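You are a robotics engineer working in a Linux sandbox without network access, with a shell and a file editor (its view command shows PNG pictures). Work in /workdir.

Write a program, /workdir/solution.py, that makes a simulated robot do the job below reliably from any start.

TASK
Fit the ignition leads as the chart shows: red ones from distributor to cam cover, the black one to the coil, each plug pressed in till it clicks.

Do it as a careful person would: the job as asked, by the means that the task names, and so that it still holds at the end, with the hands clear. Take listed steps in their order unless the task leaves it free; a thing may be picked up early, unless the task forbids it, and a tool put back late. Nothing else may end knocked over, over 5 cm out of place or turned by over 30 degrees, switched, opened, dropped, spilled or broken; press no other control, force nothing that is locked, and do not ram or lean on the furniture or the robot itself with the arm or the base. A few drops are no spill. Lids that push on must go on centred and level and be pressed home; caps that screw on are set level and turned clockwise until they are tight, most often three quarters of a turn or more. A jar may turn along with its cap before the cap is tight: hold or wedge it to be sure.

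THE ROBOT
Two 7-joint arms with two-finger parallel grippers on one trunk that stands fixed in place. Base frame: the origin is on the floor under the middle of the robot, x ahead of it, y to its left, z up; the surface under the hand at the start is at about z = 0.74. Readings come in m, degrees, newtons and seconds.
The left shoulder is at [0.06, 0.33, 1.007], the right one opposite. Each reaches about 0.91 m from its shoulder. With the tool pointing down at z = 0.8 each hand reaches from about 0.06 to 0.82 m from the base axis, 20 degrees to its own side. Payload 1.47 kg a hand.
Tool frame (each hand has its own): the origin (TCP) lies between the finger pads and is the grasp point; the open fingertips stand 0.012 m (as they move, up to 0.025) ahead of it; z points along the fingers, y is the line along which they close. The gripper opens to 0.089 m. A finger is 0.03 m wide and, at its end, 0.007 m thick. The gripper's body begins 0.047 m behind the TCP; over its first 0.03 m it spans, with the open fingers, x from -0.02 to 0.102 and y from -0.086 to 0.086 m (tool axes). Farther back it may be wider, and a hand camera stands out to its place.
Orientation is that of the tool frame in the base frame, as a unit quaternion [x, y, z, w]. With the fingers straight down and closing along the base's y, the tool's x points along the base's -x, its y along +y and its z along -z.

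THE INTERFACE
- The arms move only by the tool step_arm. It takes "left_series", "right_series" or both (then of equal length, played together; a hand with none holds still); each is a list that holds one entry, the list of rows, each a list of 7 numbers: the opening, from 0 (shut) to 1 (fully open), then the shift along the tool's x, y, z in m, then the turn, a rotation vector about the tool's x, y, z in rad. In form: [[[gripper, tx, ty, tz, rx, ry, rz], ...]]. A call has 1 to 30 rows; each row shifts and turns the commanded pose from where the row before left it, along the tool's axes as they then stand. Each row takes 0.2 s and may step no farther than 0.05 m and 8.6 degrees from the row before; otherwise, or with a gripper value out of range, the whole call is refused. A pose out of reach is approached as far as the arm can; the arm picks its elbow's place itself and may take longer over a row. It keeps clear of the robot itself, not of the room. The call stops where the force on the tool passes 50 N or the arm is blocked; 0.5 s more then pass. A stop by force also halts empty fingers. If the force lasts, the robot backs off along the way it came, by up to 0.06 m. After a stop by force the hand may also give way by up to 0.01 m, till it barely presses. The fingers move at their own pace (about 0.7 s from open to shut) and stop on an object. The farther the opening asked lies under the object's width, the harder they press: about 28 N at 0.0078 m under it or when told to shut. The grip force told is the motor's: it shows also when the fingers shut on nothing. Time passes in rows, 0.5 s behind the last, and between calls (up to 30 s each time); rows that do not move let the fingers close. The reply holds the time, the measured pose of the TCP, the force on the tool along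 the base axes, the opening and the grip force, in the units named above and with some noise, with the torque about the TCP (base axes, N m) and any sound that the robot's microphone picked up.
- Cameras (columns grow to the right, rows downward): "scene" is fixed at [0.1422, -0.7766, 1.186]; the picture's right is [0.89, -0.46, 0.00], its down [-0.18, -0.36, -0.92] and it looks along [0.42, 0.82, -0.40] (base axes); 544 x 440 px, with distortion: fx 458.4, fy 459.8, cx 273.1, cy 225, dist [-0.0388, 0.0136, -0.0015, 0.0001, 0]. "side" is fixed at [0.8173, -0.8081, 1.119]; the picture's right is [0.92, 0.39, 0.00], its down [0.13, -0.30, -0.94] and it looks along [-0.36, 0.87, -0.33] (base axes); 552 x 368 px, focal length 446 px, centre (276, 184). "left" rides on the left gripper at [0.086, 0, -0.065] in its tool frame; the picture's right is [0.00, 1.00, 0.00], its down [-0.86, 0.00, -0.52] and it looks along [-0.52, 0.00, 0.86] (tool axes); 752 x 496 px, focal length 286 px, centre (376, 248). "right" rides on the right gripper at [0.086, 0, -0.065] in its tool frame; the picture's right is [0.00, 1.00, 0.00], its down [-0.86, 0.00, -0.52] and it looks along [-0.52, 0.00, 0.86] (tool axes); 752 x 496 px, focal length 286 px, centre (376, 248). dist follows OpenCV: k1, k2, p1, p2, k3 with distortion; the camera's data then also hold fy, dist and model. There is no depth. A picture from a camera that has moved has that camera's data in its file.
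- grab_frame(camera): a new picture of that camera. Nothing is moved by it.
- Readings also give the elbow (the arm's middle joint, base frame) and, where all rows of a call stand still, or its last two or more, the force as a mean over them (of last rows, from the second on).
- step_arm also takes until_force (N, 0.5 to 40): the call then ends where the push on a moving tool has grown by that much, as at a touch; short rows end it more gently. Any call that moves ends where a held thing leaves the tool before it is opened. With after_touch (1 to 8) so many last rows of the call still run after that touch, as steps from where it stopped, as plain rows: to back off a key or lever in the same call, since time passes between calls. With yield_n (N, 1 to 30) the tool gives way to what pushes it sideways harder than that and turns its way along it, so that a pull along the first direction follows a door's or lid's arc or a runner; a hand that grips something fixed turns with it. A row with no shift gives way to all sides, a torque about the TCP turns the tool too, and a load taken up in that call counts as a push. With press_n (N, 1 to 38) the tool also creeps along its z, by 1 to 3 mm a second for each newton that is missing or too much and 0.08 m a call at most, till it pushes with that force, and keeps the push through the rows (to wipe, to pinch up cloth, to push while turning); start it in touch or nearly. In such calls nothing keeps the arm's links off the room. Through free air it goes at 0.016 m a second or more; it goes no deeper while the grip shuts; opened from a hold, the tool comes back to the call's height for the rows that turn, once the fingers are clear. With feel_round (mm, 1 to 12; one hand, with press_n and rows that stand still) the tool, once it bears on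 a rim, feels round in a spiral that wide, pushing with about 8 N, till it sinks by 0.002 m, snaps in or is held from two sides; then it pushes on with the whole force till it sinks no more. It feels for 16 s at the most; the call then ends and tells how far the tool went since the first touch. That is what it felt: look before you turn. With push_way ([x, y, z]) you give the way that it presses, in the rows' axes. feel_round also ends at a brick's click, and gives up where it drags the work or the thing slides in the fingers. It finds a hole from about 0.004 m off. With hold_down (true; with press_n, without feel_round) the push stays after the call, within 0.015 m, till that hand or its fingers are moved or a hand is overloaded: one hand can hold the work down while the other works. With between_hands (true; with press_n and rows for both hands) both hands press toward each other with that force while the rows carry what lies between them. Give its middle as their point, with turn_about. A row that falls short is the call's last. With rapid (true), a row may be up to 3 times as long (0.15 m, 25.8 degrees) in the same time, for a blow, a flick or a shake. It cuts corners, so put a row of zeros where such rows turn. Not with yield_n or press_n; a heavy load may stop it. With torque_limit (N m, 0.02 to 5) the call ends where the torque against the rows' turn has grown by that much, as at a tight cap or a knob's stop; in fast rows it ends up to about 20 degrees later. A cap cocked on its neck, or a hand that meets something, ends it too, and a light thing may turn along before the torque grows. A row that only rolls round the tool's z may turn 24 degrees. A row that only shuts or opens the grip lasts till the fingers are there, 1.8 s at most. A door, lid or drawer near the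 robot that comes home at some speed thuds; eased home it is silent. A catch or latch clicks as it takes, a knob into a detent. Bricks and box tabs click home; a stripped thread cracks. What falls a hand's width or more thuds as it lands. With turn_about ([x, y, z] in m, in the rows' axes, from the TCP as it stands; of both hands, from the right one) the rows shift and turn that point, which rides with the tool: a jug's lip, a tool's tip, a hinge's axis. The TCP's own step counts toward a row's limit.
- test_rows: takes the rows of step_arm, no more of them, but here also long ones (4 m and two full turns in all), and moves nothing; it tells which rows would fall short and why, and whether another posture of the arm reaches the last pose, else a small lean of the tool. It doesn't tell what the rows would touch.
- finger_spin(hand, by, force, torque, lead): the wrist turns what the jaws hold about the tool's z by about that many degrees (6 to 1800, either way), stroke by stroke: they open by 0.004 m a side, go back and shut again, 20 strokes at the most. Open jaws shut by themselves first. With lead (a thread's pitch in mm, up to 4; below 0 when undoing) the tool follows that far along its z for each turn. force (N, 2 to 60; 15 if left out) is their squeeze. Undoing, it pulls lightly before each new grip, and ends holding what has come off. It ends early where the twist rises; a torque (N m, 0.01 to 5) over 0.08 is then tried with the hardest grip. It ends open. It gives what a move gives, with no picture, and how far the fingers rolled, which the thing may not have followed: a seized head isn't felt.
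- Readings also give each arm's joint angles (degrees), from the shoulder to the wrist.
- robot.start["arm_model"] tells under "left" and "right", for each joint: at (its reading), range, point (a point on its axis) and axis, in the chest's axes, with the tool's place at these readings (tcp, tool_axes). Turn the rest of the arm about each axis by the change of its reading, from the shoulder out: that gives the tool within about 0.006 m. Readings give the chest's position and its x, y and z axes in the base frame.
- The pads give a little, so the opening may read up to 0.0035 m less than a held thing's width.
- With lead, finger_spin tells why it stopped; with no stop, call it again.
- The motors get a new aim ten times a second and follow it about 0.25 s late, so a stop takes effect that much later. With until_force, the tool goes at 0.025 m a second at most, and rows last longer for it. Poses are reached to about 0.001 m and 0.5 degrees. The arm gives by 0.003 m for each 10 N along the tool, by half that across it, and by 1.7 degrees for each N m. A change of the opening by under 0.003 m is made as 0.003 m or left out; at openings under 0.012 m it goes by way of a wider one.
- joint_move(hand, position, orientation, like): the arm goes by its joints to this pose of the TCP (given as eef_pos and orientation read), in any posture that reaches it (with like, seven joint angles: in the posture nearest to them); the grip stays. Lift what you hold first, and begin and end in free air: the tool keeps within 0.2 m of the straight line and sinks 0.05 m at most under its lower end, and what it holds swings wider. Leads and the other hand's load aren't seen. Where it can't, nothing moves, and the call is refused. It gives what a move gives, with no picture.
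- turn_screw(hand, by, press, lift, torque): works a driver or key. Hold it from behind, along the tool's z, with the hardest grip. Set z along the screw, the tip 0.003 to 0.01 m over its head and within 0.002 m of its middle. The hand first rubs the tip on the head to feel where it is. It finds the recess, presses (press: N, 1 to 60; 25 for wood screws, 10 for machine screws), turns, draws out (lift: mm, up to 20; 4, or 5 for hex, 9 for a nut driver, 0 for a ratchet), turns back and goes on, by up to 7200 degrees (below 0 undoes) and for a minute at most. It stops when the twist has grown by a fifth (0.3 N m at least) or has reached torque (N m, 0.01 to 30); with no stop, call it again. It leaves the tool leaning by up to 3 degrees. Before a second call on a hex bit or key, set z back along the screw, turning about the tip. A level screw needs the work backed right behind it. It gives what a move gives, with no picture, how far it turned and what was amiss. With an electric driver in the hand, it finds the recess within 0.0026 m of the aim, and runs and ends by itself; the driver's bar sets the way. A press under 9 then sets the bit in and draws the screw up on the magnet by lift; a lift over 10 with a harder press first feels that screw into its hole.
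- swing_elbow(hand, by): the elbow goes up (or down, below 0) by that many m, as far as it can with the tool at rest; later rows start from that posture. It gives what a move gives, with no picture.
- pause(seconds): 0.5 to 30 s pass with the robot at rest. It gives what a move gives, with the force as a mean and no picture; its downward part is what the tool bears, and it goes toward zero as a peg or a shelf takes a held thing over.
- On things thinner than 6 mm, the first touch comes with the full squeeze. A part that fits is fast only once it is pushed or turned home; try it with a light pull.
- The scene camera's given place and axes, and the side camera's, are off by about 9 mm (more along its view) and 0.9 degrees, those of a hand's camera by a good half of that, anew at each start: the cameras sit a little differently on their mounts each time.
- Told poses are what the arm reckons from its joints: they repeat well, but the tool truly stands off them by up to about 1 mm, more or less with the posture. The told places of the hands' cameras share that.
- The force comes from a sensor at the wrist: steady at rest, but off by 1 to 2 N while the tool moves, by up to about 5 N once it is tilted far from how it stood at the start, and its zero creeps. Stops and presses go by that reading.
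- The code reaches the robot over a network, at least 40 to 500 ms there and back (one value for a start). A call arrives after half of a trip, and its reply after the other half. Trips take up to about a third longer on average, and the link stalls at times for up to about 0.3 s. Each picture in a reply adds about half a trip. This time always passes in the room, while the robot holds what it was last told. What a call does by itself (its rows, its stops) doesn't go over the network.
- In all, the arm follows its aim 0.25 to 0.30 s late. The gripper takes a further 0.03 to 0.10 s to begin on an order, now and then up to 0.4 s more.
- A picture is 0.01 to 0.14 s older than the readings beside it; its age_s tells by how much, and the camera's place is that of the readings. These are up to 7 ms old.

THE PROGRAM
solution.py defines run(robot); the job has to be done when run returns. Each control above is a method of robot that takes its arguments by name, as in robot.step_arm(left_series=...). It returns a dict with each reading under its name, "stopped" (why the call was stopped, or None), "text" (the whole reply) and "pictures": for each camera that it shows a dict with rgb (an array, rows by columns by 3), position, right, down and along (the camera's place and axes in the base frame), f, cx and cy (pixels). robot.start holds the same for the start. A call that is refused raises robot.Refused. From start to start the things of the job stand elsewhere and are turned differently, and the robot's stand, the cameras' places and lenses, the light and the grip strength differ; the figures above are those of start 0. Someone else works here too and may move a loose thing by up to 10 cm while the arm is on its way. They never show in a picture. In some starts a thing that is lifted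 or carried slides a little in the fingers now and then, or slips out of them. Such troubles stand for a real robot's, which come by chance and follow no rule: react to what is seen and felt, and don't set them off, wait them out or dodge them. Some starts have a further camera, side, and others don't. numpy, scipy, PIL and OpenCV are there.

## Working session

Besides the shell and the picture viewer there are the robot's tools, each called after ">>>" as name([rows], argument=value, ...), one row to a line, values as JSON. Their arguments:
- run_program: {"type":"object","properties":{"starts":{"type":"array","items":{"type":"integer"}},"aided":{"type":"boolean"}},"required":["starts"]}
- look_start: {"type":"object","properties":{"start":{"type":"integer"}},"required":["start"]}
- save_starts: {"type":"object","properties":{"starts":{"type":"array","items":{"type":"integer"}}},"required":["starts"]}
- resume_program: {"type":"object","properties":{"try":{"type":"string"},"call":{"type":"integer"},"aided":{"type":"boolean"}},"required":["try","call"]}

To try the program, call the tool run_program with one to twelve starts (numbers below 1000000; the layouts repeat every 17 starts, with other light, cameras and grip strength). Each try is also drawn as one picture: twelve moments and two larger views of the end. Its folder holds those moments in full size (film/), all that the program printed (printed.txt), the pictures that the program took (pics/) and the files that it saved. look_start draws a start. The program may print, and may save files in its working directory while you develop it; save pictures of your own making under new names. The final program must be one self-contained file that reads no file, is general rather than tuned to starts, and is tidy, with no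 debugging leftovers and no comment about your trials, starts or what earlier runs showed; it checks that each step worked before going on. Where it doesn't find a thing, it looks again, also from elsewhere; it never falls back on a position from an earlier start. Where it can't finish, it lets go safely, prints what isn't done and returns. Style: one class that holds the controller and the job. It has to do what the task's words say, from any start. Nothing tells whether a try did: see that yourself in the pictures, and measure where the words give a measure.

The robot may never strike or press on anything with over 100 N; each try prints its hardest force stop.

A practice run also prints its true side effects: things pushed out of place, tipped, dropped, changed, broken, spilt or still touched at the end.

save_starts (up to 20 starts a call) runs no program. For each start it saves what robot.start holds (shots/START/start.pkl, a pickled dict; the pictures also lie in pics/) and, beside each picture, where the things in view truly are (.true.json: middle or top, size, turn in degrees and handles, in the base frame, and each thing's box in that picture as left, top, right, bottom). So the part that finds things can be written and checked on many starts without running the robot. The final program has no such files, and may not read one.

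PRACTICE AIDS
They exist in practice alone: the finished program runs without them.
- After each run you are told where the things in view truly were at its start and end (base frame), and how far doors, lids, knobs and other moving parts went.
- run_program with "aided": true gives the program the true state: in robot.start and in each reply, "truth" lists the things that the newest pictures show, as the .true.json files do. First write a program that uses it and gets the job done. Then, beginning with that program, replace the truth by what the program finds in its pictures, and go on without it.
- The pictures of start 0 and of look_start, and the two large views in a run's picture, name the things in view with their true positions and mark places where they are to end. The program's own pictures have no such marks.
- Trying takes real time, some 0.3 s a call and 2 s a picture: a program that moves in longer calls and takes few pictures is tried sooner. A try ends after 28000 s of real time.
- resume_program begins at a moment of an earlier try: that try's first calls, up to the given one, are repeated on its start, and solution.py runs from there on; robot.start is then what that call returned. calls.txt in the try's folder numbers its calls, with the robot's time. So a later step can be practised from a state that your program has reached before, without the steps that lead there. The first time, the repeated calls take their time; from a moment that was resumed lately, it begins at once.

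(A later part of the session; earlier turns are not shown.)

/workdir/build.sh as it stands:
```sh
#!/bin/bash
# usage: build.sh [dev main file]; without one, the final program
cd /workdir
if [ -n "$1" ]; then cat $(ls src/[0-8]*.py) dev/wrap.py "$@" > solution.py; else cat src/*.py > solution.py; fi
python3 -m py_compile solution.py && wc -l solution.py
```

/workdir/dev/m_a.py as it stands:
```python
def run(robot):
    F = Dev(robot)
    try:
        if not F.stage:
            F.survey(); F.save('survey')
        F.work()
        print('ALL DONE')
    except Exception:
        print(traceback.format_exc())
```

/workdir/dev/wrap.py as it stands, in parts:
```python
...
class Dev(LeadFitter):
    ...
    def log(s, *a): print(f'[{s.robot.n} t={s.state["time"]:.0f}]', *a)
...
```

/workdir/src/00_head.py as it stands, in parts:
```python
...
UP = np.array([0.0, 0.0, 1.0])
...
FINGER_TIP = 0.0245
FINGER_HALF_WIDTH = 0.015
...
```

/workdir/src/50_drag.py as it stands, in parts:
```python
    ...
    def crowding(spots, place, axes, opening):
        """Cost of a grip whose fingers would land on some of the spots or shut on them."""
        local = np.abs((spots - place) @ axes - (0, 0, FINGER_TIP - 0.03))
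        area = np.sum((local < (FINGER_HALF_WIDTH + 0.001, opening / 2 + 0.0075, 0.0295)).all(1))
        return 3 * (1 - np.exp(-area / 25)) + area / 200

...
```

View /workdir/v/a.png

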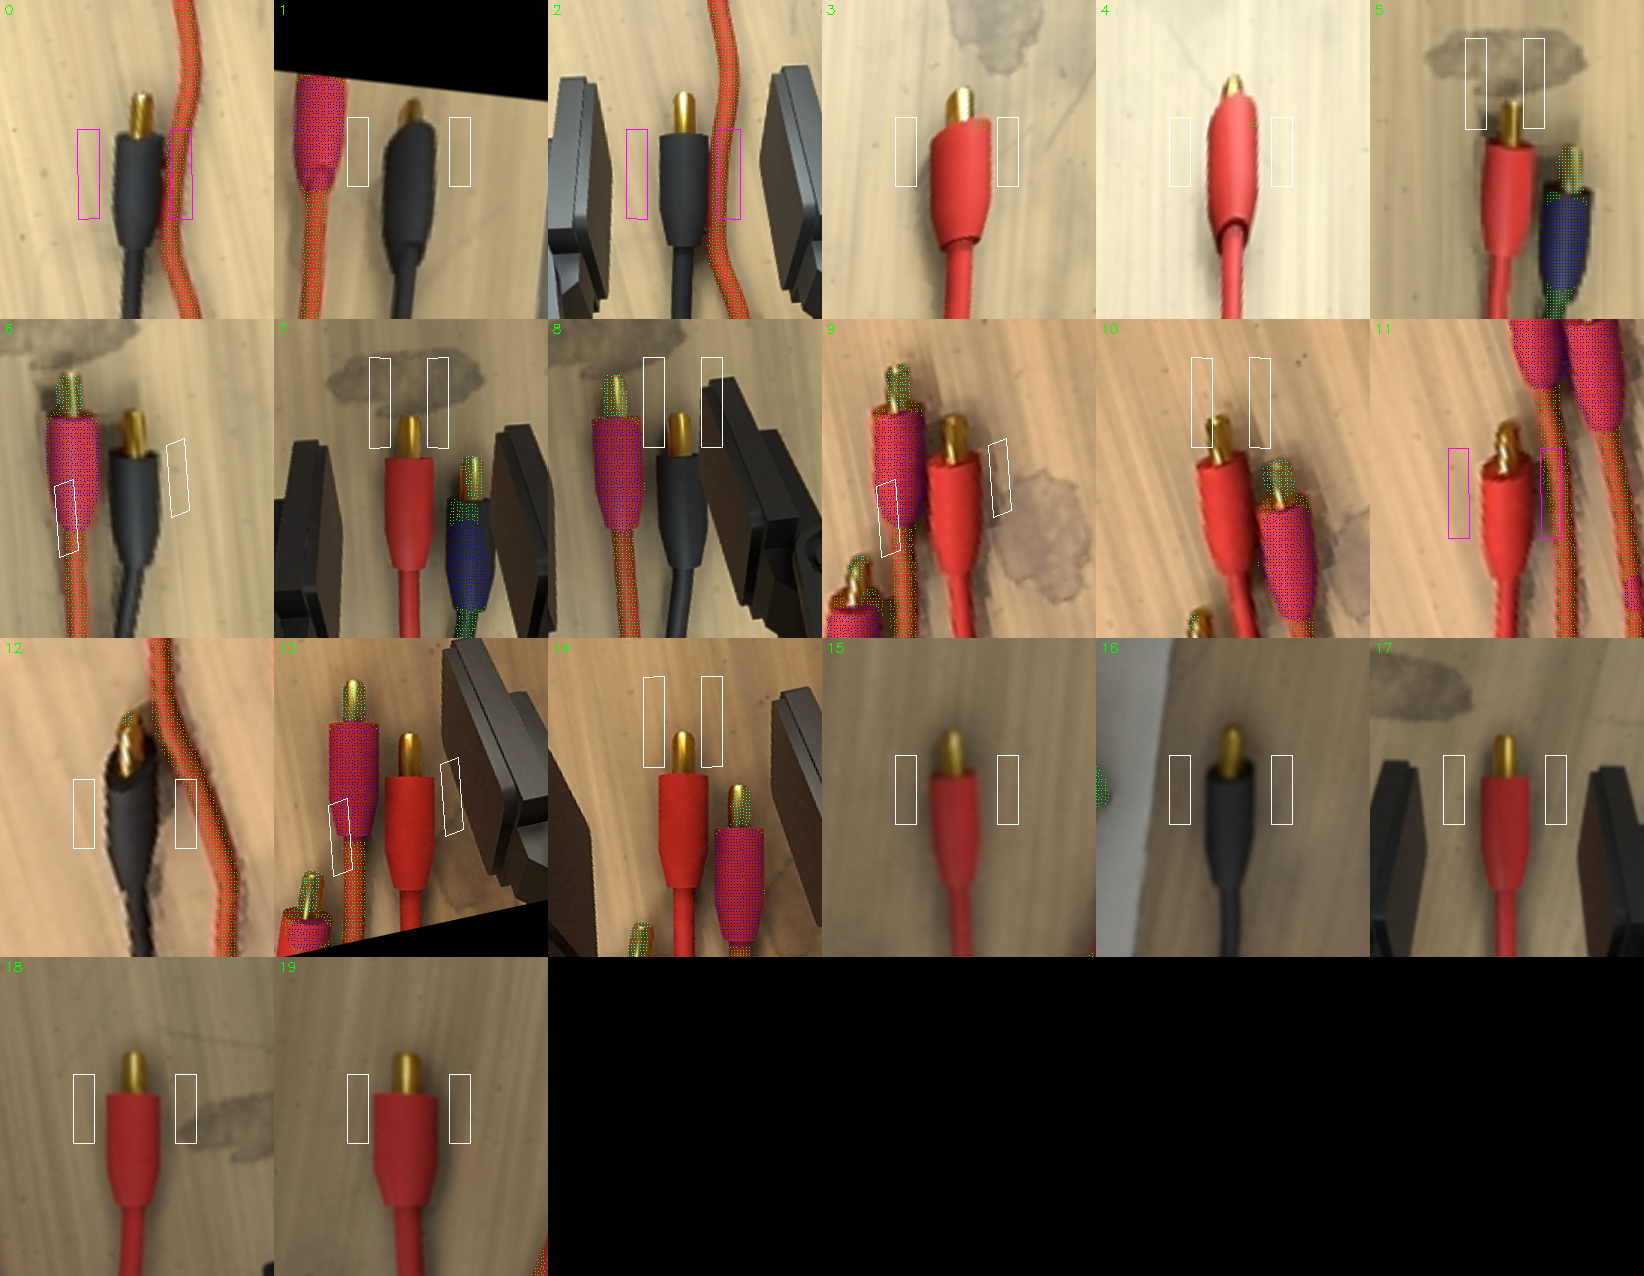

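```bash
cd /workdir; python3 - <<'EOF'
p='/workdir/src/50_drag.py'; s=open(p).read()
s=s.replace('''        local = np.abs((spots - place) @ axes - (0, 0, FINGER_TIP - 0.03))
        area = np.sum((local < (FINGER_HALF_WIDTH + 0.001, opening / 2 + 0.0075, 0.0295)).all(1))
''','''        columns = spots - np.outer((0, 0.004, 0.008), UP)[:, None]
        local = np.abs((columns - place) @ axes - (0, 0, FINGER_TIP - 0.03))
        area = np.sum((local < (FINGER_HALF_WIDTH + 0.001, opening / 2 + 0.0075, 0.0295)).all(-1).any(0))
''')
open(p,'w').write(s)
EOF
./build.sh dev/m_a.py; python3 dev/t15.py | cut -c1-120 | sed -n 5,15p
```

```text
1368 solution.py
5 59 red [ 0.4703 -0.4581  0.748 ] 8 (np.float64(0.0), 0.027, 0.0, 40, np.float64(-0.021)) 0.06
5 85 red [ 0.6139 -0.319   0.748 ] 618 (np.float64(1.27), 0.0125, 0.0, 0, np.float64(0.018)) 0.1
5 85 black [ 0.5926 -0.3009  0.748 ] 966 (np.float64(2.31), 0.035, 0.0, 44, np.float64(-0.026)) 0.11
5 86 red [ 0.613  -0.3184  0.748 ] 573 (np.float64(1.27), 0.0125, 0.0, 0, np.float64(0.018)) 0.1
5 86 black [ 0.5925 -0.3022  0.748 ] 910 (np.float64(1.27), 0.0125, 0.0, 0, np.float64(0.018)) 0.11
13 42 red [ 0.448  -0.4553  0.748 ] 1327 (np.float64(2.31), 0.035, 0.0, 44, np.float64(-0.026)) 0.13
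13 42 red [ 0.4353 -0.4356  0.748 ] 816 (np.float64(1.27), 0.0125, 0.0, 0, np.float64(0.018)) 0.11
13 42 red [ 0.4053 -0.4916  0.748 ] 2043 (np.float64(1.07), 0.024, 0.0072, 0, np.float64(-0.012)) 0.16
13 42 black [ 0.3293 -0.7236  0.748 ] 831 (np.float64(0.2), 0.027, 0.0, 40, np.float64(-0.029)) 0.1
13 43 red [ 0.4481 -0.4546  0.748 ] 1198 (np.float64(2.31), 0.035, 0.0, 44, np.float64(-0.026)) 0.12
13 43 red [ 0.433  -0.4345  0.748 ] 761 (np.float64(1.27), 0.0125, 0.0, 0, np.float64(0.018)) 0.11
```

>>> run_program(starts=[17,20,22,27,30,31], aided=true)

```text
start 17: the program ran to its end; ended at 1978 s after 1626 calls; force stops 0; side effects: none; picture: runs/015_start17/film.png
truly, at the start (base frame, m): red ignition lead middle [0.649, -0.08, 0.755]; red plug middle [0.743, 0.207, 0.749], turned 164.0 degrees; red plug middle [0.575, -0.374, 0.748], turned -12.0 degrees; red ignition lead middle [0.547, 0.122, 0.744]; red plug middle [0.521, 0.424, 0.748], turned -2.0 degrees; red plug middle [0.572, -0.18, 0.748], turned 2.0 degrees; red ignition lead middle [0.532, 0.038, 0.744]; red plug middle [0.5, 0.339, 0.748], turned -141.0 degrees; red plug middle [0.562, -0.263, 0.748], turned -2.0 degrees; red ignition lead middle [0.634, 0.027, 0.744]; red plug middle [0.641, 0.329, 0.748], turned 175.0 degrees; red plug middle [0.632, -0.277, 0.748], turned 0.0 degrees; black ignition lead middle [0.705, -0.1, 0.744]; black plug middle [0.688, 0.072, 0.748], turned -174.0 degrees; black plug middle [0.724, -0.272, 0.748], turned 4.0 degrees
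truly, at the end (base frame, m): red ignition lead middle [0.447, -0.79, 0.744]; red plug middle [0.52, -0.498, 0.748], turned -17.0 degrees; red ignition lead middle [0.408, 0.042, 0.987]; red plug middle [0.428, 0.21, 0.851], turned -167.0 degrees; red plug middle [0.398, -0.127, 0.851], turned -12.0 degrees; red ignition lead middle [0.376, -0.832, 0.744]; red plug middle [0.436, -0.535, 0.748], turned -12.0 degrees; red ignition lead middle [0.408, 0.102, 0.981]; red plug middle [0.398, -0.083, 0.851], turned -12.0 degrees; black ignition lead middle [0.574, 0.033, 0.747]; black plug middle [0.592, 0.203, 0.749], turned 174.0 degrees; black plug middle [0.62, -0.107, 0.749], turned 63.0 degrees

start 20: the program ran to its end; ended at 705 s after 449 calls; force stops 0; side effects: none; picture: runs/015_start20/film.png
truly, at the start (base frame, m): red ignition lead middle [0.517, -0.016, 0.747]; red plug middle [0.63, 0.254, 0.759], turned 38.0 degrees; red plug middle [0.517, -0.311, 0.748], turned -166.0 degrees; red ignition lead middle [0.641, -0.048, 0.748]; red plug middle [0.657, 0.254, 0.749], turned -14.0 degrees; red plug middle [0.602, -0.348, 0.748], turned 173.0 degrees; red ignition lead middle [0.529, 0.109, 0.744]; red plug middle [0.536, 0.411, 0.748], turned -7.0 degrees; red plug middle [0.501, -0.191, 0.748], turned -13.0 degrees; red ignition lead middle [0.636, -0.012, 0.744]; red plug middle [0.631, 0.29, 0.748], turned 176.0 degrees; red plug middle [0.67, -0.313, 0.748], turned 7.0 degrees; black ignition lead middle [0.684, -0.013, 0.744]; black plug middle [0.679, 0.16, 0.748], turned -19.0 degrees; black plug middle [0.708, -0.184, 0.748], turned -158.0 degrees
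truly, at the end (base frame, m): red ignition lead middle [0.378, -0.834, 0.744]; red plug middle [0.441, -0.538, 0.748], turned -14.0 degrees; red plug middle [0.354, -1.134, 0.748], turned -174.0 degrees; red ignition lead middle [0.505, -0.725, 0.745]; red plug middle [0.558, -0.427, 0.749], turned -93.0 degrees; red plug middle [0.476, -1.025, 0.749], turned -79.0 degrees; red ignition lead middle [0.438, -0.725, 0.744]; red plug middle [0.472, -0.424, 0.748], turned -13.0 degrees; red plug middle [0.429, -1.026, 0.748], turned -173.0 degrees; red ignition lead middle [0.592, 0.073, 0.744]; red plug middle [0.598, 0.375, 0.748], turned -178.0 degrees; red plug middle [0.581, -0.23, 0.748], turned 8.0 degrees; black ignition lead middle [0.684, -0.013, 0.744]; black plug middle [0.679, 0.16, 0.748], turned -19.0 degrees; black plug middle [0.708, -0.184, 0.748], turned -158.0 degrees; ignition chart middle [0.803, -0.039, 0.904], turned -85.0 degrees

start 22: the program ran to its end; ended at 2467 s after 2106 calls; force stops 0; side effects: none; picture: runs/015_start22/film.png
truly, at the start (base frame, m): red ignition lead middle [0.563, 0.075, 0.744]; red plug middle [0.556, 0.378, 0.748], turned -2.0 degrees; red plug middle [0.57, -0.228, 0.748], turned -1.0 degrees; red ignition lead middle [0.657, -0.069, 0.748]; red plug middle [0.698, 0.229, 0.748], turned 171.0 degrees; red plug middle [0.61, -0.368, 0.748], turned 175.0 degrees; red ignition lead middle [0.671, -0.036, 0.744]; red plug middle [0.628, 0.263, 0.748], turned 0.0 degrees; red plug middle [0.727, -0.334, 0.748], turned 6.0 degrees; red ignition lead middle [0.686, 0.115, 0.747]; red plug middle [0.684, 0.414, 0.748], turned 11.0 degrees; red plug middle [0.656, -0.185, 0.748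], turned -175.0 degrees; black ignition lead middle [0.739, -0.072, 0.744]; black plug middle [0.714, 0.099, 0.748], turned -146.0 degrees; black plug middle [0.765, -0.243, 0.748], turned -156.0 degrees
truly, at the end (base frame, m): red ignition lead middle [0.422, -0.807, 0.744]; red plug middle [0.472, -0.508, 0.748], turned -11.0 degrees; red plug middle [0.405, -1.107, 0.748], turned -173.0 degrees; red ignition lead middle [0.459, 0.104, 0.98]; red plug middle [0.478, 0.29, 0.851], turned -166.0 degrees; red plug middle [0.448, -0.083, 0.851], turned -15.0 degrees; red ignition lead middle [0.529, -0.748, 0.744]; red plug middle [0.587, -0.451, 0.748], turned -12.0 degrees; red ignition lead middle [0.466, 0.044, 0.989]; red plug middle [0.478, 0.21, 0.851], turned 6.0 degrees; red plug middle [0.448, -0.127, 0.852], turned 179.0 degrees; black ignition lead middle [0.607, 0.026, 0.747]; black plug middle [0.62, 0.198, 0.748], turned -5.0 degrees; black plug middle [0.624, -0.137, 0.748], turned -138.0 degrees; ignition chart middle [0.857, 0.102, 0.904], turned -84.0 degrees

start 27: the program ran to its end; ended at 946 s after 784 calls; force stops 0; side effects: none; picture: runs/015_start27/film.png
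truly, at the start (base frame, m): red ignition lead middle [0.398, 0.098, 0.744]; red plug middle [0.404, 0.401, 0.748], turned -5.0 degrees; red plug middle [0.392, -0.205, 0.748], turned -4.0 degrees; red ignition lead middle [0.469, 0.065, 0.744]; red plug middle [0.468, 0.368, 0.748], turned -6.0 degrees; red plug middle [0.469, -0.238, 0.748], turned -3.0 degrees; red ignition lead middle [0.547, 0.038, 0.744]; red plug middle [0.565, 0.34, 0.748], turned -178.0 degrees; red plug middle [0.527, -0.264, 0.748], turned -11.0 degrees; red ignition lead middle [0.611, 0.061, 0.744]; red plug middle [0.606, 0.363, 0.748], turned -1.0 degrees; red plug middle [0.608, -0.242, 0.748], turned -179.0 degrees; black ignition lead middle [0.579, -0.043, 0.744]; black plug middle [0.571, 0.13, 0.748], turned -172.0 degrees; black plug middle [0.571, -0.216, 0.748], turned -23.0 degrees; ignition chart middle [0.773, 0.076, 0.904], turned -100.0 degrees
truly, at the end (base frame, m): red ignition lead middle [0.332, 0.067, 1.006]; red plug middle [0.328, 0.15, 0.851], turned -164.0 degrees; red plug middle [0.341, -0.027, 0.851], turned -16.0 degrees; red ignition lead middle [0.326, 0.125, 1.002]; red plug middle [0.328, 0.23, 0.851], turned -164.0 degrees; red plug middle [0.342, 0.017, 0.851], turned -20.0 degrees; red ignition lead middle [0.303, 0.141, 0.988]; red plug middle [0.327, 0.31, 0.851], turned -160.0 degrees; red plug middle [0.298, -0.027, 0.851], turned -20.0 degrees; red ignition lead middle [0.305, 0.204, 0.981]; red plug middle [0.328, 0.39, 0.851], turned -163.0 degrees; red plug middle [0.298, 0.017, 0.851], turned -22.0 degrees; black ignition lead middle [0.317, -0.073, 0.941]; black plug middle [0.321, -0.005, 0.851], turned -150.0 degrees; black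 plug middle [0.32, -0.145, 0.851], turned -45.0 degrees

start 30: the program ran to its end; ended at 1239 s after 1109 calls; force stops 0; side effects: none; picture: runs/015_start30/film.png
truly, at the start (base frame, m): red ignition lead middle [0.481, -0.011, 0.745]; red plug middle [0.464, 0.291, 0.749], turned -89.0 degrees; red plug middle [0.522, -0.311, 0.749], turned -72.0 degrees; red ignition lead middle [0.501, 0.084, 0.744]; red plug middle [0.483, 0.387, 0.748], turned -178.0 degrees; red plug middle [0.518, -0.218, 0.748], turned 3.0 degrees; red ignition lead middle [0.472, 0.189, 0.748]; red plug middle [0.471, 0.489, 0.748], turned -178.0 degrees; red plug middle [0.425, -0.108, 0.748], turned -16.0 degrees; red ignition lead middle [0.625, 0.021, 0.744]; red plug middle [0.582, 0.321, 0.748], turned -172.0 degrees; red plug middle [0.678, -0.277, 0.748], turned 6.0 degrees; black ignition lead middle [0.634, 0.025, 0.748]; black plug middle [0.616, 0.196, 0.748], turned 8.0 degrees; black plug middle [0.633, -0.148, 0.749], turned -177.0 degrees; ignition chart middle [0.736, 0.194, 0.904], turned -90.0 degrees
truly, at the end (base frame, m): red ignition lead middle [0.389, 0.006, 1.005]; red plug middle [0.378, 0.1, 0.851], turned 7.0 degrees; red plug middle [0.391, -0.077, 0.851], turned 171.0 degrees; red ignition lead middle [0.355, 0.092, 0.988]; red plug middle [0.378, 0.26, 0.851], turned -163.0 degrees; red plug middle [0.348, -0.077, 0.851], turned -17.0 degrees; red ignition lead middle [0.376, 0.07, 1.002]; red plug middle [0.378, 0.18, 0.851], turned -178.0 degrees; red plug middle [0.392, -0.033, 0.851], turned -17.0 degrees; red ignition lead middle [0.353, 0.153, 0.981]; red plug middle [0.378, 0.34, 0.851], turned -163.0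 degrees; red plug middle [0.348, -0.033, 0.851], turned -21.0 degrees; black ignition lead middle [0.385, -0.124, 0.938]; black plug middle [0.37, -0.054, 0.851], turned -77.0 degrees; black plug middle [0.37, -0.195, 0.851], turned -146.0 degrees; ignition chart middle [0.736, 0.194, 0.904], turned -90.0 degrees

start 31: the program ran to its end; ended at 849 s after 719 calls; force stops 0; side effects: none; picture: runs/015_start31/film.png
truly, at the start (base frame, m): red ignition lead middle [0.457, -0.073, 0.744]; red plug middle [0.42, 0.227, 0.748], turned 5.0 degrees; red plug middle [0.493, -0.374, 0.748], turned -168.0 degrees; red ignition lead middle [0.399, 0.096, 0.744]; red plug middle [0.386, 0.399, 0.748], turned -172.0 degrees; red plug middle [0.403, -0.207, 0.748], turned -178.0 degrees; red ignition lead middle [0.597, -0.066, 0.744]; red plug middle [0.56, 0.232, 0.748], turned 14.0 degrees; red plug middle [0.589, -0.367, 0.748], turned 177.0 degrees; red ignition lead middle [0.558, 0.079, 0.75]; red plug middle [0.508, 0.375, 0.748], turned 178.0 degrees; red plug middle [0.65, -0.209, 0.749], turned -31.0 degrees; black ignition lead middle [0.534, -0.119, 0.749]; black plug middle [0.645, 0.013, 0.749], turned -40.0 degrees; black plug middle [0.41, -0.239, 0.748], turned 132.0 degrees; ignition chart middle [0.741, 0.055, 0.904], turned -96.0 degrees
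truly, at the end (base frame, m): red ignition lead middle [0.304, 0.043, 0.989]; red plug middle [0.328, 0.21, 0.851], turned -166.0 degrees; red plug middle [0.298, -0.127, 0.851], turned -12.0 degrees; red ignition lead middle [0.328, -0.036, 1.004]; red plug middle [0.328, 0.05, 0.851], turned -163.0 degrees; red plug middle [0.341, -0.127, 0.851], turned -14.0 degrees; red ignition lead middle [0.322, 0.02, 1.002]; red plug middle [0.328, 0.13, 0.851], turned -166.0 degrees; red plug middle [0.341, -0.083, 0.851], turned -15.0 degrees; red ignition lead middle [0.307, 0.106, 0.981]; red plug middle [0.298, -0.083, 0.851], turned 168.0 degrees; black ignition lead middle [0.316, -0.175, 0.94]; black plug middle [0.32, -0.105, 0.851], turned 140.0 degrees; black plug middle [0.32, -0.245, 0.851], turned 28.0 degrees; ignition chart middle [0.741, 0.055, 0.904], turned -96.0 degrees
```

```bash
cd /workdir; cat > dev/sum.sh <<'EOF'
#!/bin/bash
# usage: sum.sh RUN START  -> brief of the log
grep -v "pic \|  press\|options\|let go\|heard: snap\|calib" /workdir/runs/$1_start$2/log.txt | sed "s/np.float64//g; s/array//g; s/'//g; s/, /,/g" | cut -c1-${3:-170}
EOF
chmod +x dev/sum.sh; dev/sum.sh 015 17 | sed -n '/CHECKPOINT S2/,$p' | grep -v "probe" | head -50; echo; dev/sum.sh 015 20 | tail -32 | head -14; grep options runs/015_start20/log.txt | tail -3; tail -1 runs/015_start2[02]/log.txt
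```

```text
[295 t=415] CHECKPOINT S2 calls 295
[297 t=415] scan [(b,0.683,-0.419,90),(r,0.523,-0.488,72),(r,0.44,-0.525,78),(b,0.695,-0.793,-84)]
[300 t=420] approach right black [ 0.6833 -0.419 ] moved 3 misfit 0.017
[305 t=427] take right True [ 0.6821 -0.4371  0.7678] dz 1.8 open 0.027 lift 0.0 lean 40 cost 0.0 -> 0.0161
[313 t=441] scan [(b,0.603,-0.301,-90),(r,0.527,-0.488,66),(r,0.44,-0.525,78),(b,0.599,0.061,90)]
[316 t=446] approach left black [0.5993 0.061 ] moved 3 misfit 0.034
[324 t=457] take left True [0.5982 0.0466 0.7674] dz 1.7 open 0.027 lift 0.0 lean 20 cost 1.65 -> 0.0161
[332 t=467] scan [(b,0.599,0.205,90),(r,0.525,-0.488,72),(r,0.441,-0.524,72),(b,0.597,-0.155,-90)]
[335 t=473] approach left black [0.5993 0.205 ] moved 2 misfit 0.030
[336 t=474] tilt left [0.5982 0.2063 0.748 ] -0.0 0.03 flat [0.5982 0.2063 0.748 ]
[344 t=484] take left True [0.5986 0.1764 0.7659] dz 0.7 open 0.03 lift 0.0 lean 57 cost 0.0 -> 0.0161
[351 t=493] approach right black [ 0.5973 -0.123 ] moved 3 misfit 0.020
[352 t=494] tilt right [ 0.6002 -0.1235  0.748 ] 0.1 0.02 flat [ 0.6002 -0.1235  0.748 ]
[359 t=502] take right True [ 0.6003 -0.0975  0.7687] dz 1.2 open 0.03 lift 0.0 lean 28 cost 0.0 -> 0.0161
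[362 t=504] CHECKPOINT bothC calls 362
[369 t=514] seat C [-0.892  -0.1756  0.    ]
[390 t=534] seat coil [0. 0. 0.]
[645 t=788] FAILED TRY {left: C,right: coil} [left,right]
   [647 t=790.0] step_arm None [heard: pop]
[667 t=820] scan [(b,0.593,0.203,90),(r,0.525,-0.488,72),(r,0.44,-0.525,78),(b,0.607,-0.143,-54)]
[670 t=826] approach left black [0.5933 0.203 ] moved 4 misfit 0.026
[671 t=827] tilt left [0.5934 0.2066 0.748 ] -0.0 0.026 flat [0.5934 0.2066 0.748 ]
[678 t=836] take left True [0.593  0.1767 0.7659] dz 0.7 open 0.03 lift 0.0 lean 57 cost 0.0 -> 0.0161
[685 t=844] approach right black [ 0.6098 -0.1053] moved 6 misfit 0.013
[687 t=848] tilt right [ 0.6151 -0.1068  0.748 ] 0.0 0.013 flat [ 0.6151 -0.1068  0.748 ]
[692 t=856] take right True [ 0.5979 -0.0874  0.7687] dz 1.4 open 0.03 lift 0.0 lean 28 cost 0.0 -> 0.0161
[695 t=857] CHECKPOINT bothC calls 695
[702 t=867] seat C [-1.5964 -0.2944  0.    ]
[724 t=889] seat coil [0. 0. 0.]
[887 t=1052] FAILED TRY {left: C,right: coil} [left,right]
   [889 t=1053.8] step_arm None [heard: pop]
[909 t=1082] scan [(b,0.595,0.213,84),(r,0.527,-0.488,66),(r,0.441,-0.524,72),(b,0.602,-0.128,-48),(b,0.609,-0.143,-54)]
[922 t=1105] approach right black [ 0.6089 -0.1425] moved 15 misfit 0.053
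[927 t=1112] take right True [ 0.5954 -0.1183  0.7637] dz 2.4 open 0.027 lift 0.0 lean 0 cost 0.8 -> 0.0164
[935 t=1126] scan [(r,0.525,-0.488,72),(b,0.761,-0.342,72),(r,0.439,-0.525,84),(b,0.697,-0.696,-72)]
[938 t=1131] approach right black [ 0.7613 -0.3416] moved 3 misfit 0.012
[943 t=1139] take right True [ 0.7533 -0.3622  0.7678] dz 1.5 open 0.027 lift 0.0 lean 40 cost 0.0 -> 0.0161
[951 t=1152] scan [(b,0.615,-0.285,-54),(r,0.523,-0.488,72),(r,0.44,-0.525,78),(b,0.599,0.059,90)]
[954 t=1157] approach left black [0.5993 0.059 ] moved 4 misfit 0.037
[960 t=1166] take left True [0.5978 0.0457 0.7674] dz 1.2 open 0.027 lift 0.0 lean 20 cost 1.63 -> 0.0161
[968 t=1176] scan [(b,0.597,0.205,90),(r,0.523,-0.488,72),(r,0.44,-0.525,78),(b,0.603,-0.139,-54),(b,0.61,-0.153,-60)]
[971 t=1181] approach right black [ 0.6029 -0.1385] moved 3 misfit 0.036
[979 t=1191] take right True [ 0.5973 -0.1285  0.7637] dz 2.4 open 0.027 lift 0.0 lean 0 cost 0.67 -> 0.0164
[987 t=1205] scan [(b,0.752,-0.339,78),(r,0.523,-0.488,72),(r,0.44,-0.525,78),(b,0.691,-0.696,-72)]
[990 t=1210] approach right black [ 0.752  -0.3393] moved 1 misfit 0.011
[995 t=1217] take right True [ 0.7476 -0.3605  0.7678] dz 2.4 open 0.027 lift 0.0 lean 40 cost 0.0 -> 0.0164
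[1003 t=1230] scan [(b,0.609,-0.283,-54),(r,0.523,-0.488,72),(r,0.441,-0.526,72),(b,0.601,0.059,84)]
[1006 t=1235] approach left black [0.6007 0.0589] moved 6 misfit 0.017
[1014 t=1246] take left True [0.5969 0.0468 0.7674] dz 1.5 open 0.027 lift 0.0 lean 20 cost 1.61 -> 0.0164
[1022 t=1256] scan [(b,0.599,0.203,90),(r,0.523,-0.488,72),(r,0.441,-0.526,72),(b,0.605,-0.141,-54),(b,0.612,-0.155,-60)]

[361 t=576] scan [(r,0.558,-0.415,84),(r,0.601,0.389,90),(b,0.682,0.169,84),(r,0.475,-0.411,78),(r,0.579,-0.241,-96),(b,0.711,-0.19,-72),(r,0.443,-0.525,78)]
[364 t=582] approach left red [0.6007 0.389 ] moved 3 misfit 0.009
[372 t=592] take left True [0.6003 0.3653 0.7678] dz 2.5 open 0.027 lift 0.0 lean 40 cost 0.0 -> 0.0163
[380 t=602] scan [(r,0.559,-0.415,78),(r,0.601,0.389,90),(b,0.679,0.167,90),(r,0.475,-0.411,78),(r,0.579,-0.241,-96),(b,0.711,-0.192,-72),(r,0.443,-0.525,78)]
[383 t=609] approach left red [0.6007 0.389 ] moved 3 misfit 0.007
[391 t=619] take left True [0.5995 0.3656 0.7678] dz 2.0 open 0.027 lift 0.0 lean 40 cost 0.0 -> 0.0163
[399 t=629] scan [(r,0.559,-0.415,78),(r,0.599,0.389,90),(b,0.679,0.167,90),(r,0.475,-0.411,78),(r,0.581,-0.239,-90),(b,0.707,-0.193,-78),(r,0.443,-0.525,78)]
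[403 t=637] approach right black [ 0.7074 -0.1927] None
[408 t=644] scan [(r,0.559,-0.415,78),(r,0.599,0.389,90),(b,0.682,0.169,84),(r,0.472,-0.413,84),(r,0.583,-0.241,-90),(b,0.709,-0.191,-78),(r,0.443,-0.523,78)]
[411 t=651] approach left red [0.5987 0.389 ] moved 2 misfit 0.007
[418 t=660] take left True [0.5987 0.366  0.7678] dz 2.5 open 0.027 lift 0.0 lean 40 cost 0.0 -> 0.0163
[426 t=670] scan [(r,0.558,-0.415,84),(r,0.599,0.389,90),(b,0.682,0.169,84),(r,0.472,-0.413,84),(r,0.583,-0.241,-90),(b,0.711,-0.192,-72),(r,0.443,-0.523,78)]
[429 t=677] approach left red [0.5987 0.389 ] moved 3 misfit 0.008
[437 t=687] take left True [0.5994 0.3659 0.7678] dz 2.7 open 0.027 lift 0.0 lean 40 cost 0.0 -> 0.0163
[426 t=670] options [('right', [0.711, -0.192], None)]
[426 t=670] options [('left', [0.599, 0.389], 0.0), ('right', [0.599, 0.389], None), ('left', [0.682, 0.169], None), ('right', [0.682, 0.169], None)]
[445 t=697] options [('right', [0.707, -0.191], 2.4)]tail: option used in invalid context -- 1
```

View /workdir/runs/015_start27/film.png

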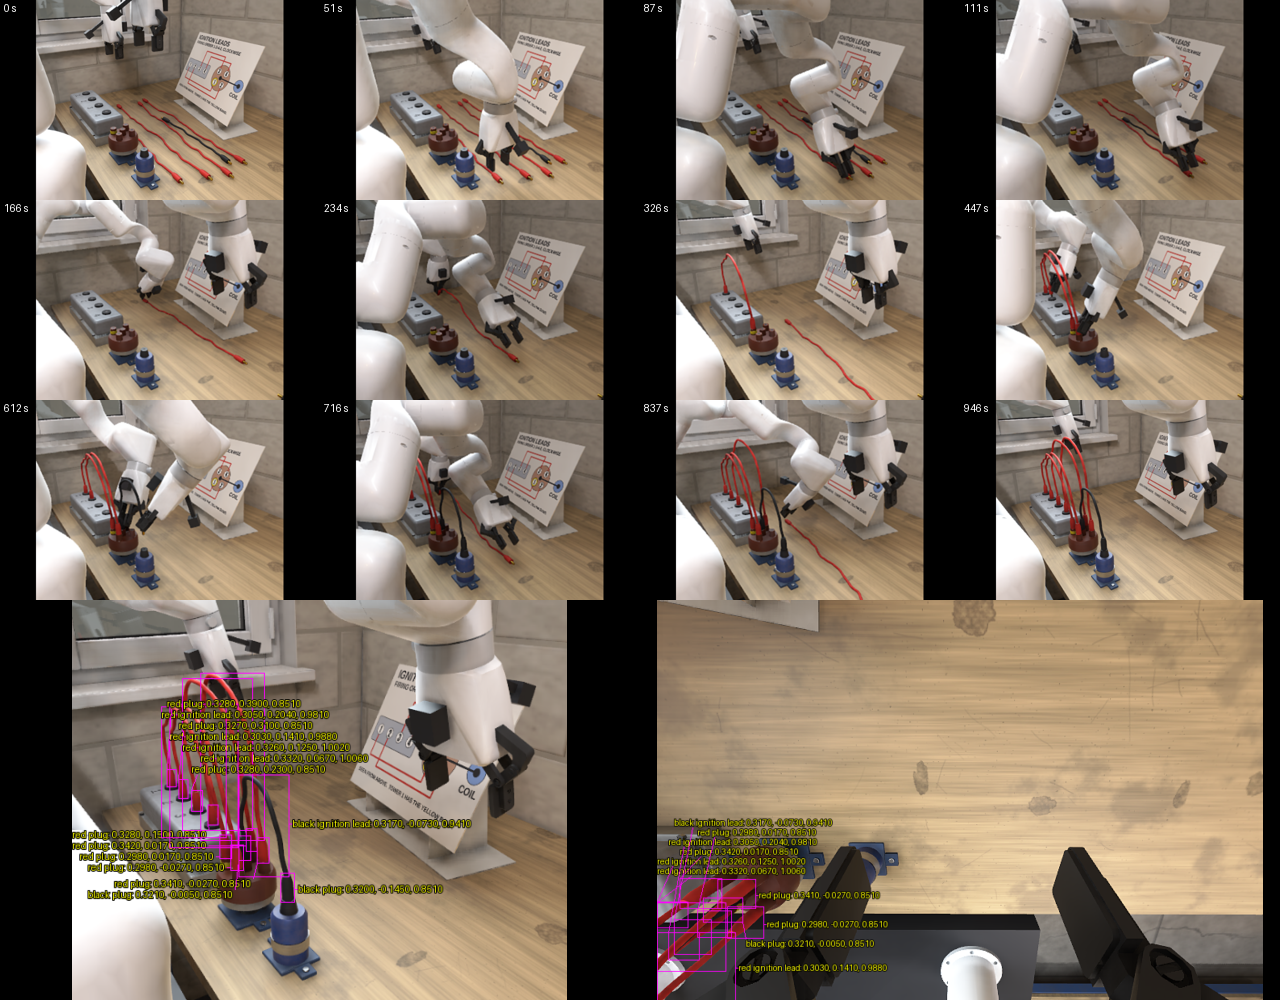

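```bash
cd /workdir; for s in 17 22 27 30 31; do echo $s; grep "tilt\|FAILED" runs/015_start$s/log.txt | cut -c1-110 | head -14; done; sed -n '/\[685 /,/\[687 /p' runs/015_start17/log.txt | cut -c1-300
```

```text
17
[100 t=177] tilt left [0.6392 0.3218 0.748 ] 0.0 0.005 flat [0.6392 0.3217 0.748 ]
[116 t=197] tilt right [ 0.6279 -0.2783  0.748 ] 0.0 0.011 flat [ 0.6279 -0.2783  0.748 ]
[220 t=328] tilt left [0.5978 0.3355 0.7474] -0.1 0.01 flat [0.5978 0.3358 0.748 ]
[235 t=348] tilt right [ 0.5667 -0.2629  0.7479] 1.8 0.011 flat [ 0.5666 -0.2628  0.748 ]
[336 t=474] tilt left [0.5982 0.2063 0.748 ] -0.0 0.03 flat [0.5982 0.2063 0.748 ]
[352 t=494] tilt right [ 0.6002 -0.1235  0.748 ] 0.1 0.02 flat [ 0.6002 -0.1235  0.748 ]
[645 t=788] FAILED TRY {'left': 'C', 'right': 'coil'} ['left', 'right']
[671 t=827] tilt left [0.5934 0.2066 0.748 ] -0.0 0.026 flat [0.5934 0.2066 0.748 ]
[687 t=848] tilt right [ 0.6151 -0.1068  0.748 ] 0.0 0.013 flat [ 0.6151 -0.1068  0.748 ]
[887 t=1052] FAILED TRY {'left': 'C', 'right': 'coil'} ['left', 'right']
[1186 t=1502] tilt left [0.5992 0.2072 0.748 ] -0.0 0.03 flat [0.5992 0.2072 0.748 ]
[1203 t=1524] tilt right [ 0.6202 -0.1083  0.748 ] 0.1 0.016 flat [ 0.6202 -0.1083  0.748 ]
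[1525 t=1846] FAILED TRY {'left': 'C', 'right': 'coil'} ['left', 'right']
[1553 t=1886] tilt left [0.5952 0.2096 0.7485] -5.4 0.03 flat [0.5954 0.2095 0.748 ]
22
[181 t=285] tilt left [0.6186 0.336  0.7482] 1.0 0.012 flat [0.6186 0.3365 0.748 ]
[199 t=308] tilt right [ 0.5851 -0.2627  0.7482] 2.2 0.009 flat [ 0.5851 -0.263   0.748 ]
[309 t=439] tilt left [0.6201 0.337  0.7486] -2.9 0.014 flat [0.6201 0.3367 0.748 ]
[323 t=457] tilt right [ 0.5924 -0.2547  0.748 ] 0.0 0.008 flat [ 0.5924 -0.2547  0.748 ]
[709 t=980] tilt left [0.6164 0.2142 0.748 ] -0.0 0.012 flat [0.6164 0.2142 0.748 ]
[722 t=997] tilt right [ 0.6186 -0.1224  0.748 ] 0.1 0.019 flat [ 0.6186 -0.1224  0.748 ]
[899 t=1173] FAILED TRY {'left': 'C', 'right': 'coil'} ['left', 'right']
[927 t=1212] tilt left [0.616  0.2145 0.748 ] -0.0 0.013 flat [0.616  0.2145 0.748 ]
[943 t=1231] tilt right [ 0.6156 -0.1222  0.748 ] 0.1 0.02 flat [ 0.6156 -0.1222  0.748 ]
[1127 t=1414] FAILED TRY {'left': 'C', 'right': 'coil'} ['left', 'right']
[1155 t=1452] tilt left [0.615  0.2147 0.748 ] -0.0 0.01 flat [0.615  0.2147 0.748 ]
[1171 t=1471] tilt right [ 0.6136 -0.1233  0.748 ] 0.1 0.02 flat [ 0.6136 -0.1233  0.748 ]
[1432 t=1725] FAILED TRY {'left': 'C', 'right': 'coil'} ['left', 'right']
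[1460 t=1764] tilt left [0.6111 0.2163 0.748 ] -0.0 0.014 flat [0.6111 0.2163 0.748 ]
27
[138 t=214] tilt left [0.4972 0.4362 0.7479] 0.2 0.008 flat [0.4973 0.436  0.748 ]
[155 t=234] tilt right [ 0.4926 -0.1662  0.7482] 2.4 0.014 flat [ 0.4926 -0.1661  0.748 ]
[263 t=362] tilt left [0.5007 0.4363 0.7471] -0.5 0.01 flat [0.5006 0.4359 0.748 ]
[278 t=380] tilt right [ 0.4737 -0.1669  0.748 ] 2.1 0.014 flat [ 0.4736 -0.1672  0.748 ]
[446 t=562] tilt left [0.5019 0.3058 0.7483] 0.5 0.016 flat [0.5019 0.3063 0.748 ]
[461 t=580] tilt right [ 0.4922 -0.0312  0.7486] 24.7 0.017 flat [ 0.4922 -0.0334  0.748 ]
[565 t=701] tilt left [0.5014 0.436  0.7477] -0.1 0.009 flat [0.5013 0.4358 0.748 ]
[580 t=720] tilt right [ 0.4741 -0.1649  0.7478] 1.5 0.014 flat [ 0.474  -0.1651  0.748 ]
[704 t=862] tilt left [0.5009 0.4358 0.7476] 0.3 0.007 flat [0.5008 0.436  0.748 ]
[719 t=882] tilt right [ 0.4814 -0.1662  0.748 ] 2.1 0.013 flat [ 0.4813 -0.1665  0.748 ]
30
[127 t=200] tilt left [0.5507 0.3864 0.748 ] 0.0 0.015 flat [0.5507 0.3864 0.748 ]
[143 t=220] tilt right [ 0.6634 -0.201   0.7488] 2.3 0.01 flat [ 0.6633 -0.2014  0.748 ]
[269 t=360] tilt left [0.5524 0.3857 0.748 ] 0.0 0.014 flat [0.5524 0.3857 0.748 ]
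[284 t=378] tilt right [ 0.5205 -0.2127  0.7485] 3.6 0.011 flat [ 0.5205 -0.2132  0.748 ]
[406 t=514] tilt left [0.5508 0.2569 0.748 ] -0.1 0.058 flat [0.5508 0.2569 0.748 ]
[422 t=532] tilt right [ 0.5421 -0.0824  0.748 ] -0.0 0.014 flat [ 0.5421 -0.0824  0.748 ]
[703 t=784] FAILED TRY {'left': 'C', 'right': 'coil'} ['left', 'right']
[731 t=823] tilt left [0.5505 0.2581 0.7485] -3.0 0.055 flat [0.551  0.2576 0.748 ]
[749 t=844] tilt right [ 0.5453 -0.0579  0.7484] 17.5 0.053 flat [ 0.5462 -0.0592  0.748 ]
[852 t=964] tilt left [0.5523 0.386  0.748 ] 0.0 0.014 flat [0.5523 0.386  0.748 ]
[870 t=985] tilt right [ 0.5001 -0.2099  0.7486] 3.7 0.011 flat [ 0.5001 -0.2104  0.748 ]
[994 t=1124] tilt left [0.5528 0.3861 0.748 ] 0.0 0.015 flat [0.5528 0.3861 0.748 ]
[1012 t=1144] tilt right [ 0.5163 -0.208   0.7495] -0.2 0.011 flat [ 0.5164 -0.2084  0.748 ]
31
[135 t=204] tilt left [0.4979 0.3354 0.7487] -3.0 0.009 flat [0.498  0.3351 0.748 ]
[153 t=224] tilt right [ 0.5068 -0.2579  0.7502] -2.8 0.011 flat [ 0.507  -0.2579  0.748 ]
[278 t=364] tilt left [0.5008 0.3349 0.7474] 0.1 0.01 flat [0.5007 0.335  0.748 ]
[293 t=382] tilt right [ 0.4647 -0.2627  0.7482] 1.7 0.009 flat [ 0.4648 -0.2628  0.748 ]
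[398 t=499] tilt left [0.4954 0.205  0.7483] -0.6 0.019 flat [0.4955 0.2048 0.748 ]
[416 t=518] tilt right [ 0.4882 -0.1267  0.7483] 23.5 0.028 flat [ 0.4884 -0.1286  0.748 ]
[520 t=633] tilt left [0.5001 0.3354 0.7478] 0.8 0.009 flat [0.5    0.3355 0.748 ]
[538 t=653] tilt right [ 0.4736 -0.2641  0.7484] 2.0 0.009 flat [ 0.4736 -0.2643  0.748 ]
[642 t=771] tilt left [0.4986 0.3359 0.7478] 0.3 0.008 flat [0.4986 0.3358 0.748 ]
[657 t=789] tilt right [ 0.4555 -0.262   0.748 ] 1.4 0.01 flat [ 0.4555 -0.2618  0.748 ]
[685 t=844] pic 69 right 
[685 t=844] approach right black [ 0.6098 -0.1053] moved 6 misfit 0.013
[687 t=848] tilt right [ 0.6151 -0.1068  0.748 ] 0.0 0.013 flat [ 0.6151 -0.1068  0.748 ]
```

```bash
cd /workdir; dev/sum.sh 015 20 210 | head -42; ls -la --time-style=full-iso runs/015_start*/log.txt runs/015_start*/view_001.png | awk '{print $7,$9}'
```

```text
[24 t=48] CHECKPOINT survey calls 24
[26 t=48] scan [(r,0.639,0.26,48),(r,0.657,0.265,90),(r,0.633,0.301,90),(r,0.598,-0.359,-102),(r,0.67,-0.323,-84),(b,0.679,0.169,90),(r,0.517,-0.321,-78),(r,0.538,0.425,84),(b,0.711,-0.193,-78),(r,0.501,-0.203,
[29 t=55] approach right red [ 0.5174 -0.3207] moved 2 misfit 0.006
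[34 t=62] take right True [ 0.5143 -0.3019  0.7678] dz 2.2 open 0.027 lift 0.0 lean 40 cost 0.0 -> 0.0163
[43 t=81] scan [(r,0.657,0.265,90),(r,0.627,0.301,90),(r,0.598,-0.359,-102),(r,0.67,-0.323,-84),(b,0.679,0.169,90),(r,0.535,0.425,90),(b,0.707,-0.193,-78),(r,0.511,-0.205,-96),(r,0.443,-0.525,78)]
[46 t=87] approach right red [ 0.5114 -0.2049] moved 2 misfit 0.008
[54 t=97] take right True [ 0.5117 -0.1879  0.7674] dz 2.4 open 0.027 lift 0.0 lean 20 cost 0.33 -> 0.0163
[63 t=115] scan [(r,0.657,0.265,90),(r,0.627,0.301,90),(r,0.598,-0.359,-102),(r,0.671,-0.323,-78),(b,0.679,0.169,90),(r,0.472,-0.413,84),(b,0.707,-0.191,-78),(r,0.443,-0.523,78)]
[66 t=122] approach right red [ 0.598  -0.3587] moved 1 misfit 0.007
[74 t=132] take right True [ 0.6026 -0.3395  0.7678] dz 2.2 open 0.027 lift 0.0 lean 40 cost 0.0 -> 0.0161
[82 t=146] scan [(r,0.565,-0.413,78),(b,0.682,0.169,84),(r,0.474,-0.411,84),(r,0.637,-0.617,-60),(b,0.707,-0.191,-78),(r,0.441,-0.525,78),(r,0.587,-0.009,78)]
[86 t=154] approach right black [ 0.7074 -0.1907] None
[91 t=162] scan [(r,0.565,-0.415,78),(b,0.682,0.167,84),(r,0.471,-0.411,90),(b,0.707,-0.193,-78),(r,0.637,-0.617,-60),(r,0.441,-0.525,78),(r,0.587,-0.009,78)]
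[95 t=170] approach right black [ 0.7074 -0.1927] None
[100 t=177] scan [(r,0.565,-0.415,78),(b,0.682,0.169,84),(r,0.472,-0.413,84),(r,0.639,-0.615,-60),(b,0.707,-0.191,-78),(r,0.443,-0.523,78),(r,0.587,-0.009,78)]
[104 t=185] approach right black [ 0.7074 -0.1907] None
[109 t=192] scan [(r,0.565,-0.415,78),(b,0.682,0.167,84),(r,0.472,-0.413,84),(r,0.639,-0.615,-60),(b,0.711,-0.192,-72),(r,0.443,-0.523,78),(r,0.587,-0.009,78)]
[112 t=198] approach left red [ 0.5874 -0.0093] moved 2 misfit 0.010
[119 t=208] take left True [ 0.5832 -0.027   0.7674] dz 3.1 open 0.027 lift 0.0 lean 20 cost 0.33 -> 0.0163
[127 t=219] scan [(r,0.599,0.191,90),(r,0.575,-0.435,-96),(b,0.679,0.167,90),(r,0.474,-0.411,84),(r,0.587,-0.211,78),(b,0.707,-0.193,-78),(r,0.443,-0.525,78),(r,0.494,-0.847,-102)]
[130 t=225] approach right red [ 0.494  -0.8467] moved 7 misfit 0.007
[138 t=235] take right True [ 0.4998 -0.8196  0.7678] dz 1.9 open 0.027 lift 0.0 lean 40 cost 0.0 -> 0.0161
[146 t=247] scan [(r,0.579,-0.437,-90),(r,0.599,0.191,90),(r,0.556,-0.415,84),(b,0.679,0.169,90),(r,0.472,-0.413,84),(b,0.711,-0.19,-72),(r,0.441,-0.525,78)]
[149 t=254] approach left red [0.5987 0.191 ] moved 1 misfit 0.006
[157 t=264] take left True [0.5995 0.1709 0.7678] dz 2.7 open 0.027 lift 0.0 lean 40 cost 0.0 -> 0.0163
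[165 t=275] scan [(r,0.558,-0.415,84),(r,0.599,0.389,90),(b,0.679,0.167,90),(r,0.472,-0.413,84),(r,0.581,-0.241,-90),(b,0.707,-0.193,-78),(r,0.441,-0.525,78)]
[169 t=283] approach right black [ 0.7074 -0.1927] None
[174 t=290] scan [(r,0.558,-0.415,84),(r,0.599,0.389,90),(b,0.679,0.167,90),(r,0.471,-0.413,90),(r,0.579,-0.241,-96),(b,0.711,-0.192,-72),(r,0.443,-0.523,78)]
[177 t=297] approach left red [0.5987 0.389 ] moved 3 misfit 0.007
[185 t=307] take left True [0.5987 0.3654 0.7678] dz 2.3 open 0.027 lift 0.0 lean 40 cost 0.0 -> 0.0163
[193 t=317] scan [(r,0.558,-0.417,84),(r,0.599,0.389,90),(b,0.679,0.169,90),(r,0.471,-0.413,90),(r,0.579,-0.241,-96),(b,0.711,-0.192,-72),(r,0.443,-0.523,78)]
[196 t=324] approach left red [0.5987 0.389 ] moved 3 misfit 0.008
[201 t=331] take left True [0.5978 0.3653 0.7678] dz 2.4 open 0.027 lift 0.0 lean 40 cost 0.0 -> 0.0163
[209 t=341] scan [(r,0.558,-0.415,84),(r,0.599,0.389,90),(b,0.682,0.167,84),(r,0.471,-0.413,90),(r,0.579,-0.241,-96),(b,0.707,-0.191,-78),(r,0.443,-0.523,78)]
[213 t=349] approach right black [ 0.7074 -0.1907] None
[218 t=356] scan [(r,0.558,-0.415,84),(r,0.599,0.389,90),(b,0.682,0.169,84),(r,0.472,-0.413,84),(r,0.579,-0.241,-96),(b,0.711,-0.192,-72),(r,0.443,-0.525,78)]
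[221 t=363] approach left red [0.5987 0.389 ] moved 3 misfit 0.008
[226 t=370] take left True [0.5991 0.3658 0.7678] dz 2.6 open 0.027 lift 0.0 lean 40 cost 0.0 -> 0.0163
[234 t=380] scan [(r,0.558,-0.415,84),(r,0.599,0.389,90),(b,0.679,0.167,90),(r,0.472,-0.413,84),(r,0.579,-0.241,-96),(b,0.707,-0.191,-78),(r,0.443,-0.525,78)]
[238 t=388] approach right black [ 0.7074 -0.1907] None
[243 t=395] scan [(r,0.559,-0.415,78),(r,0.599,0.389,90),(b,0.682,0.167,84),(r,0.474,-0.411,84),(r,0.583,-0.241,-90),(b,0.711,-0.19,-72),(r,0.443,-0.523,78)]
[246 t=402] approach left red [0.5987 0.389 ] moved 3 misfit 0.007
15:34:00.980312426 runs/015_start17/log.txt
14:34:04.964180995 runs/015_start17/view_001.png
14:47:12.836209791 runs/015_start20/log.txt
14:34:05.632181019 runs/015_start20/view_001.png
15:48:12.128343535 runs/015_start22/log.txt
14:34:05.932181030 runs/015_start22/view_001.png
14:57:28.985250686 runs/015_start27/log.txt
14:34:05.608181018 runs/015_start27/view_001.png
15:08:49.910761930 runs/015_start30/log.txt
14:34:34.520182075 runs/015_start30/view_001.png
14:54:51.149257384 runs/015_start31/log.txt
14:34:33.804182049 runs/015_start31/view_001.png
```

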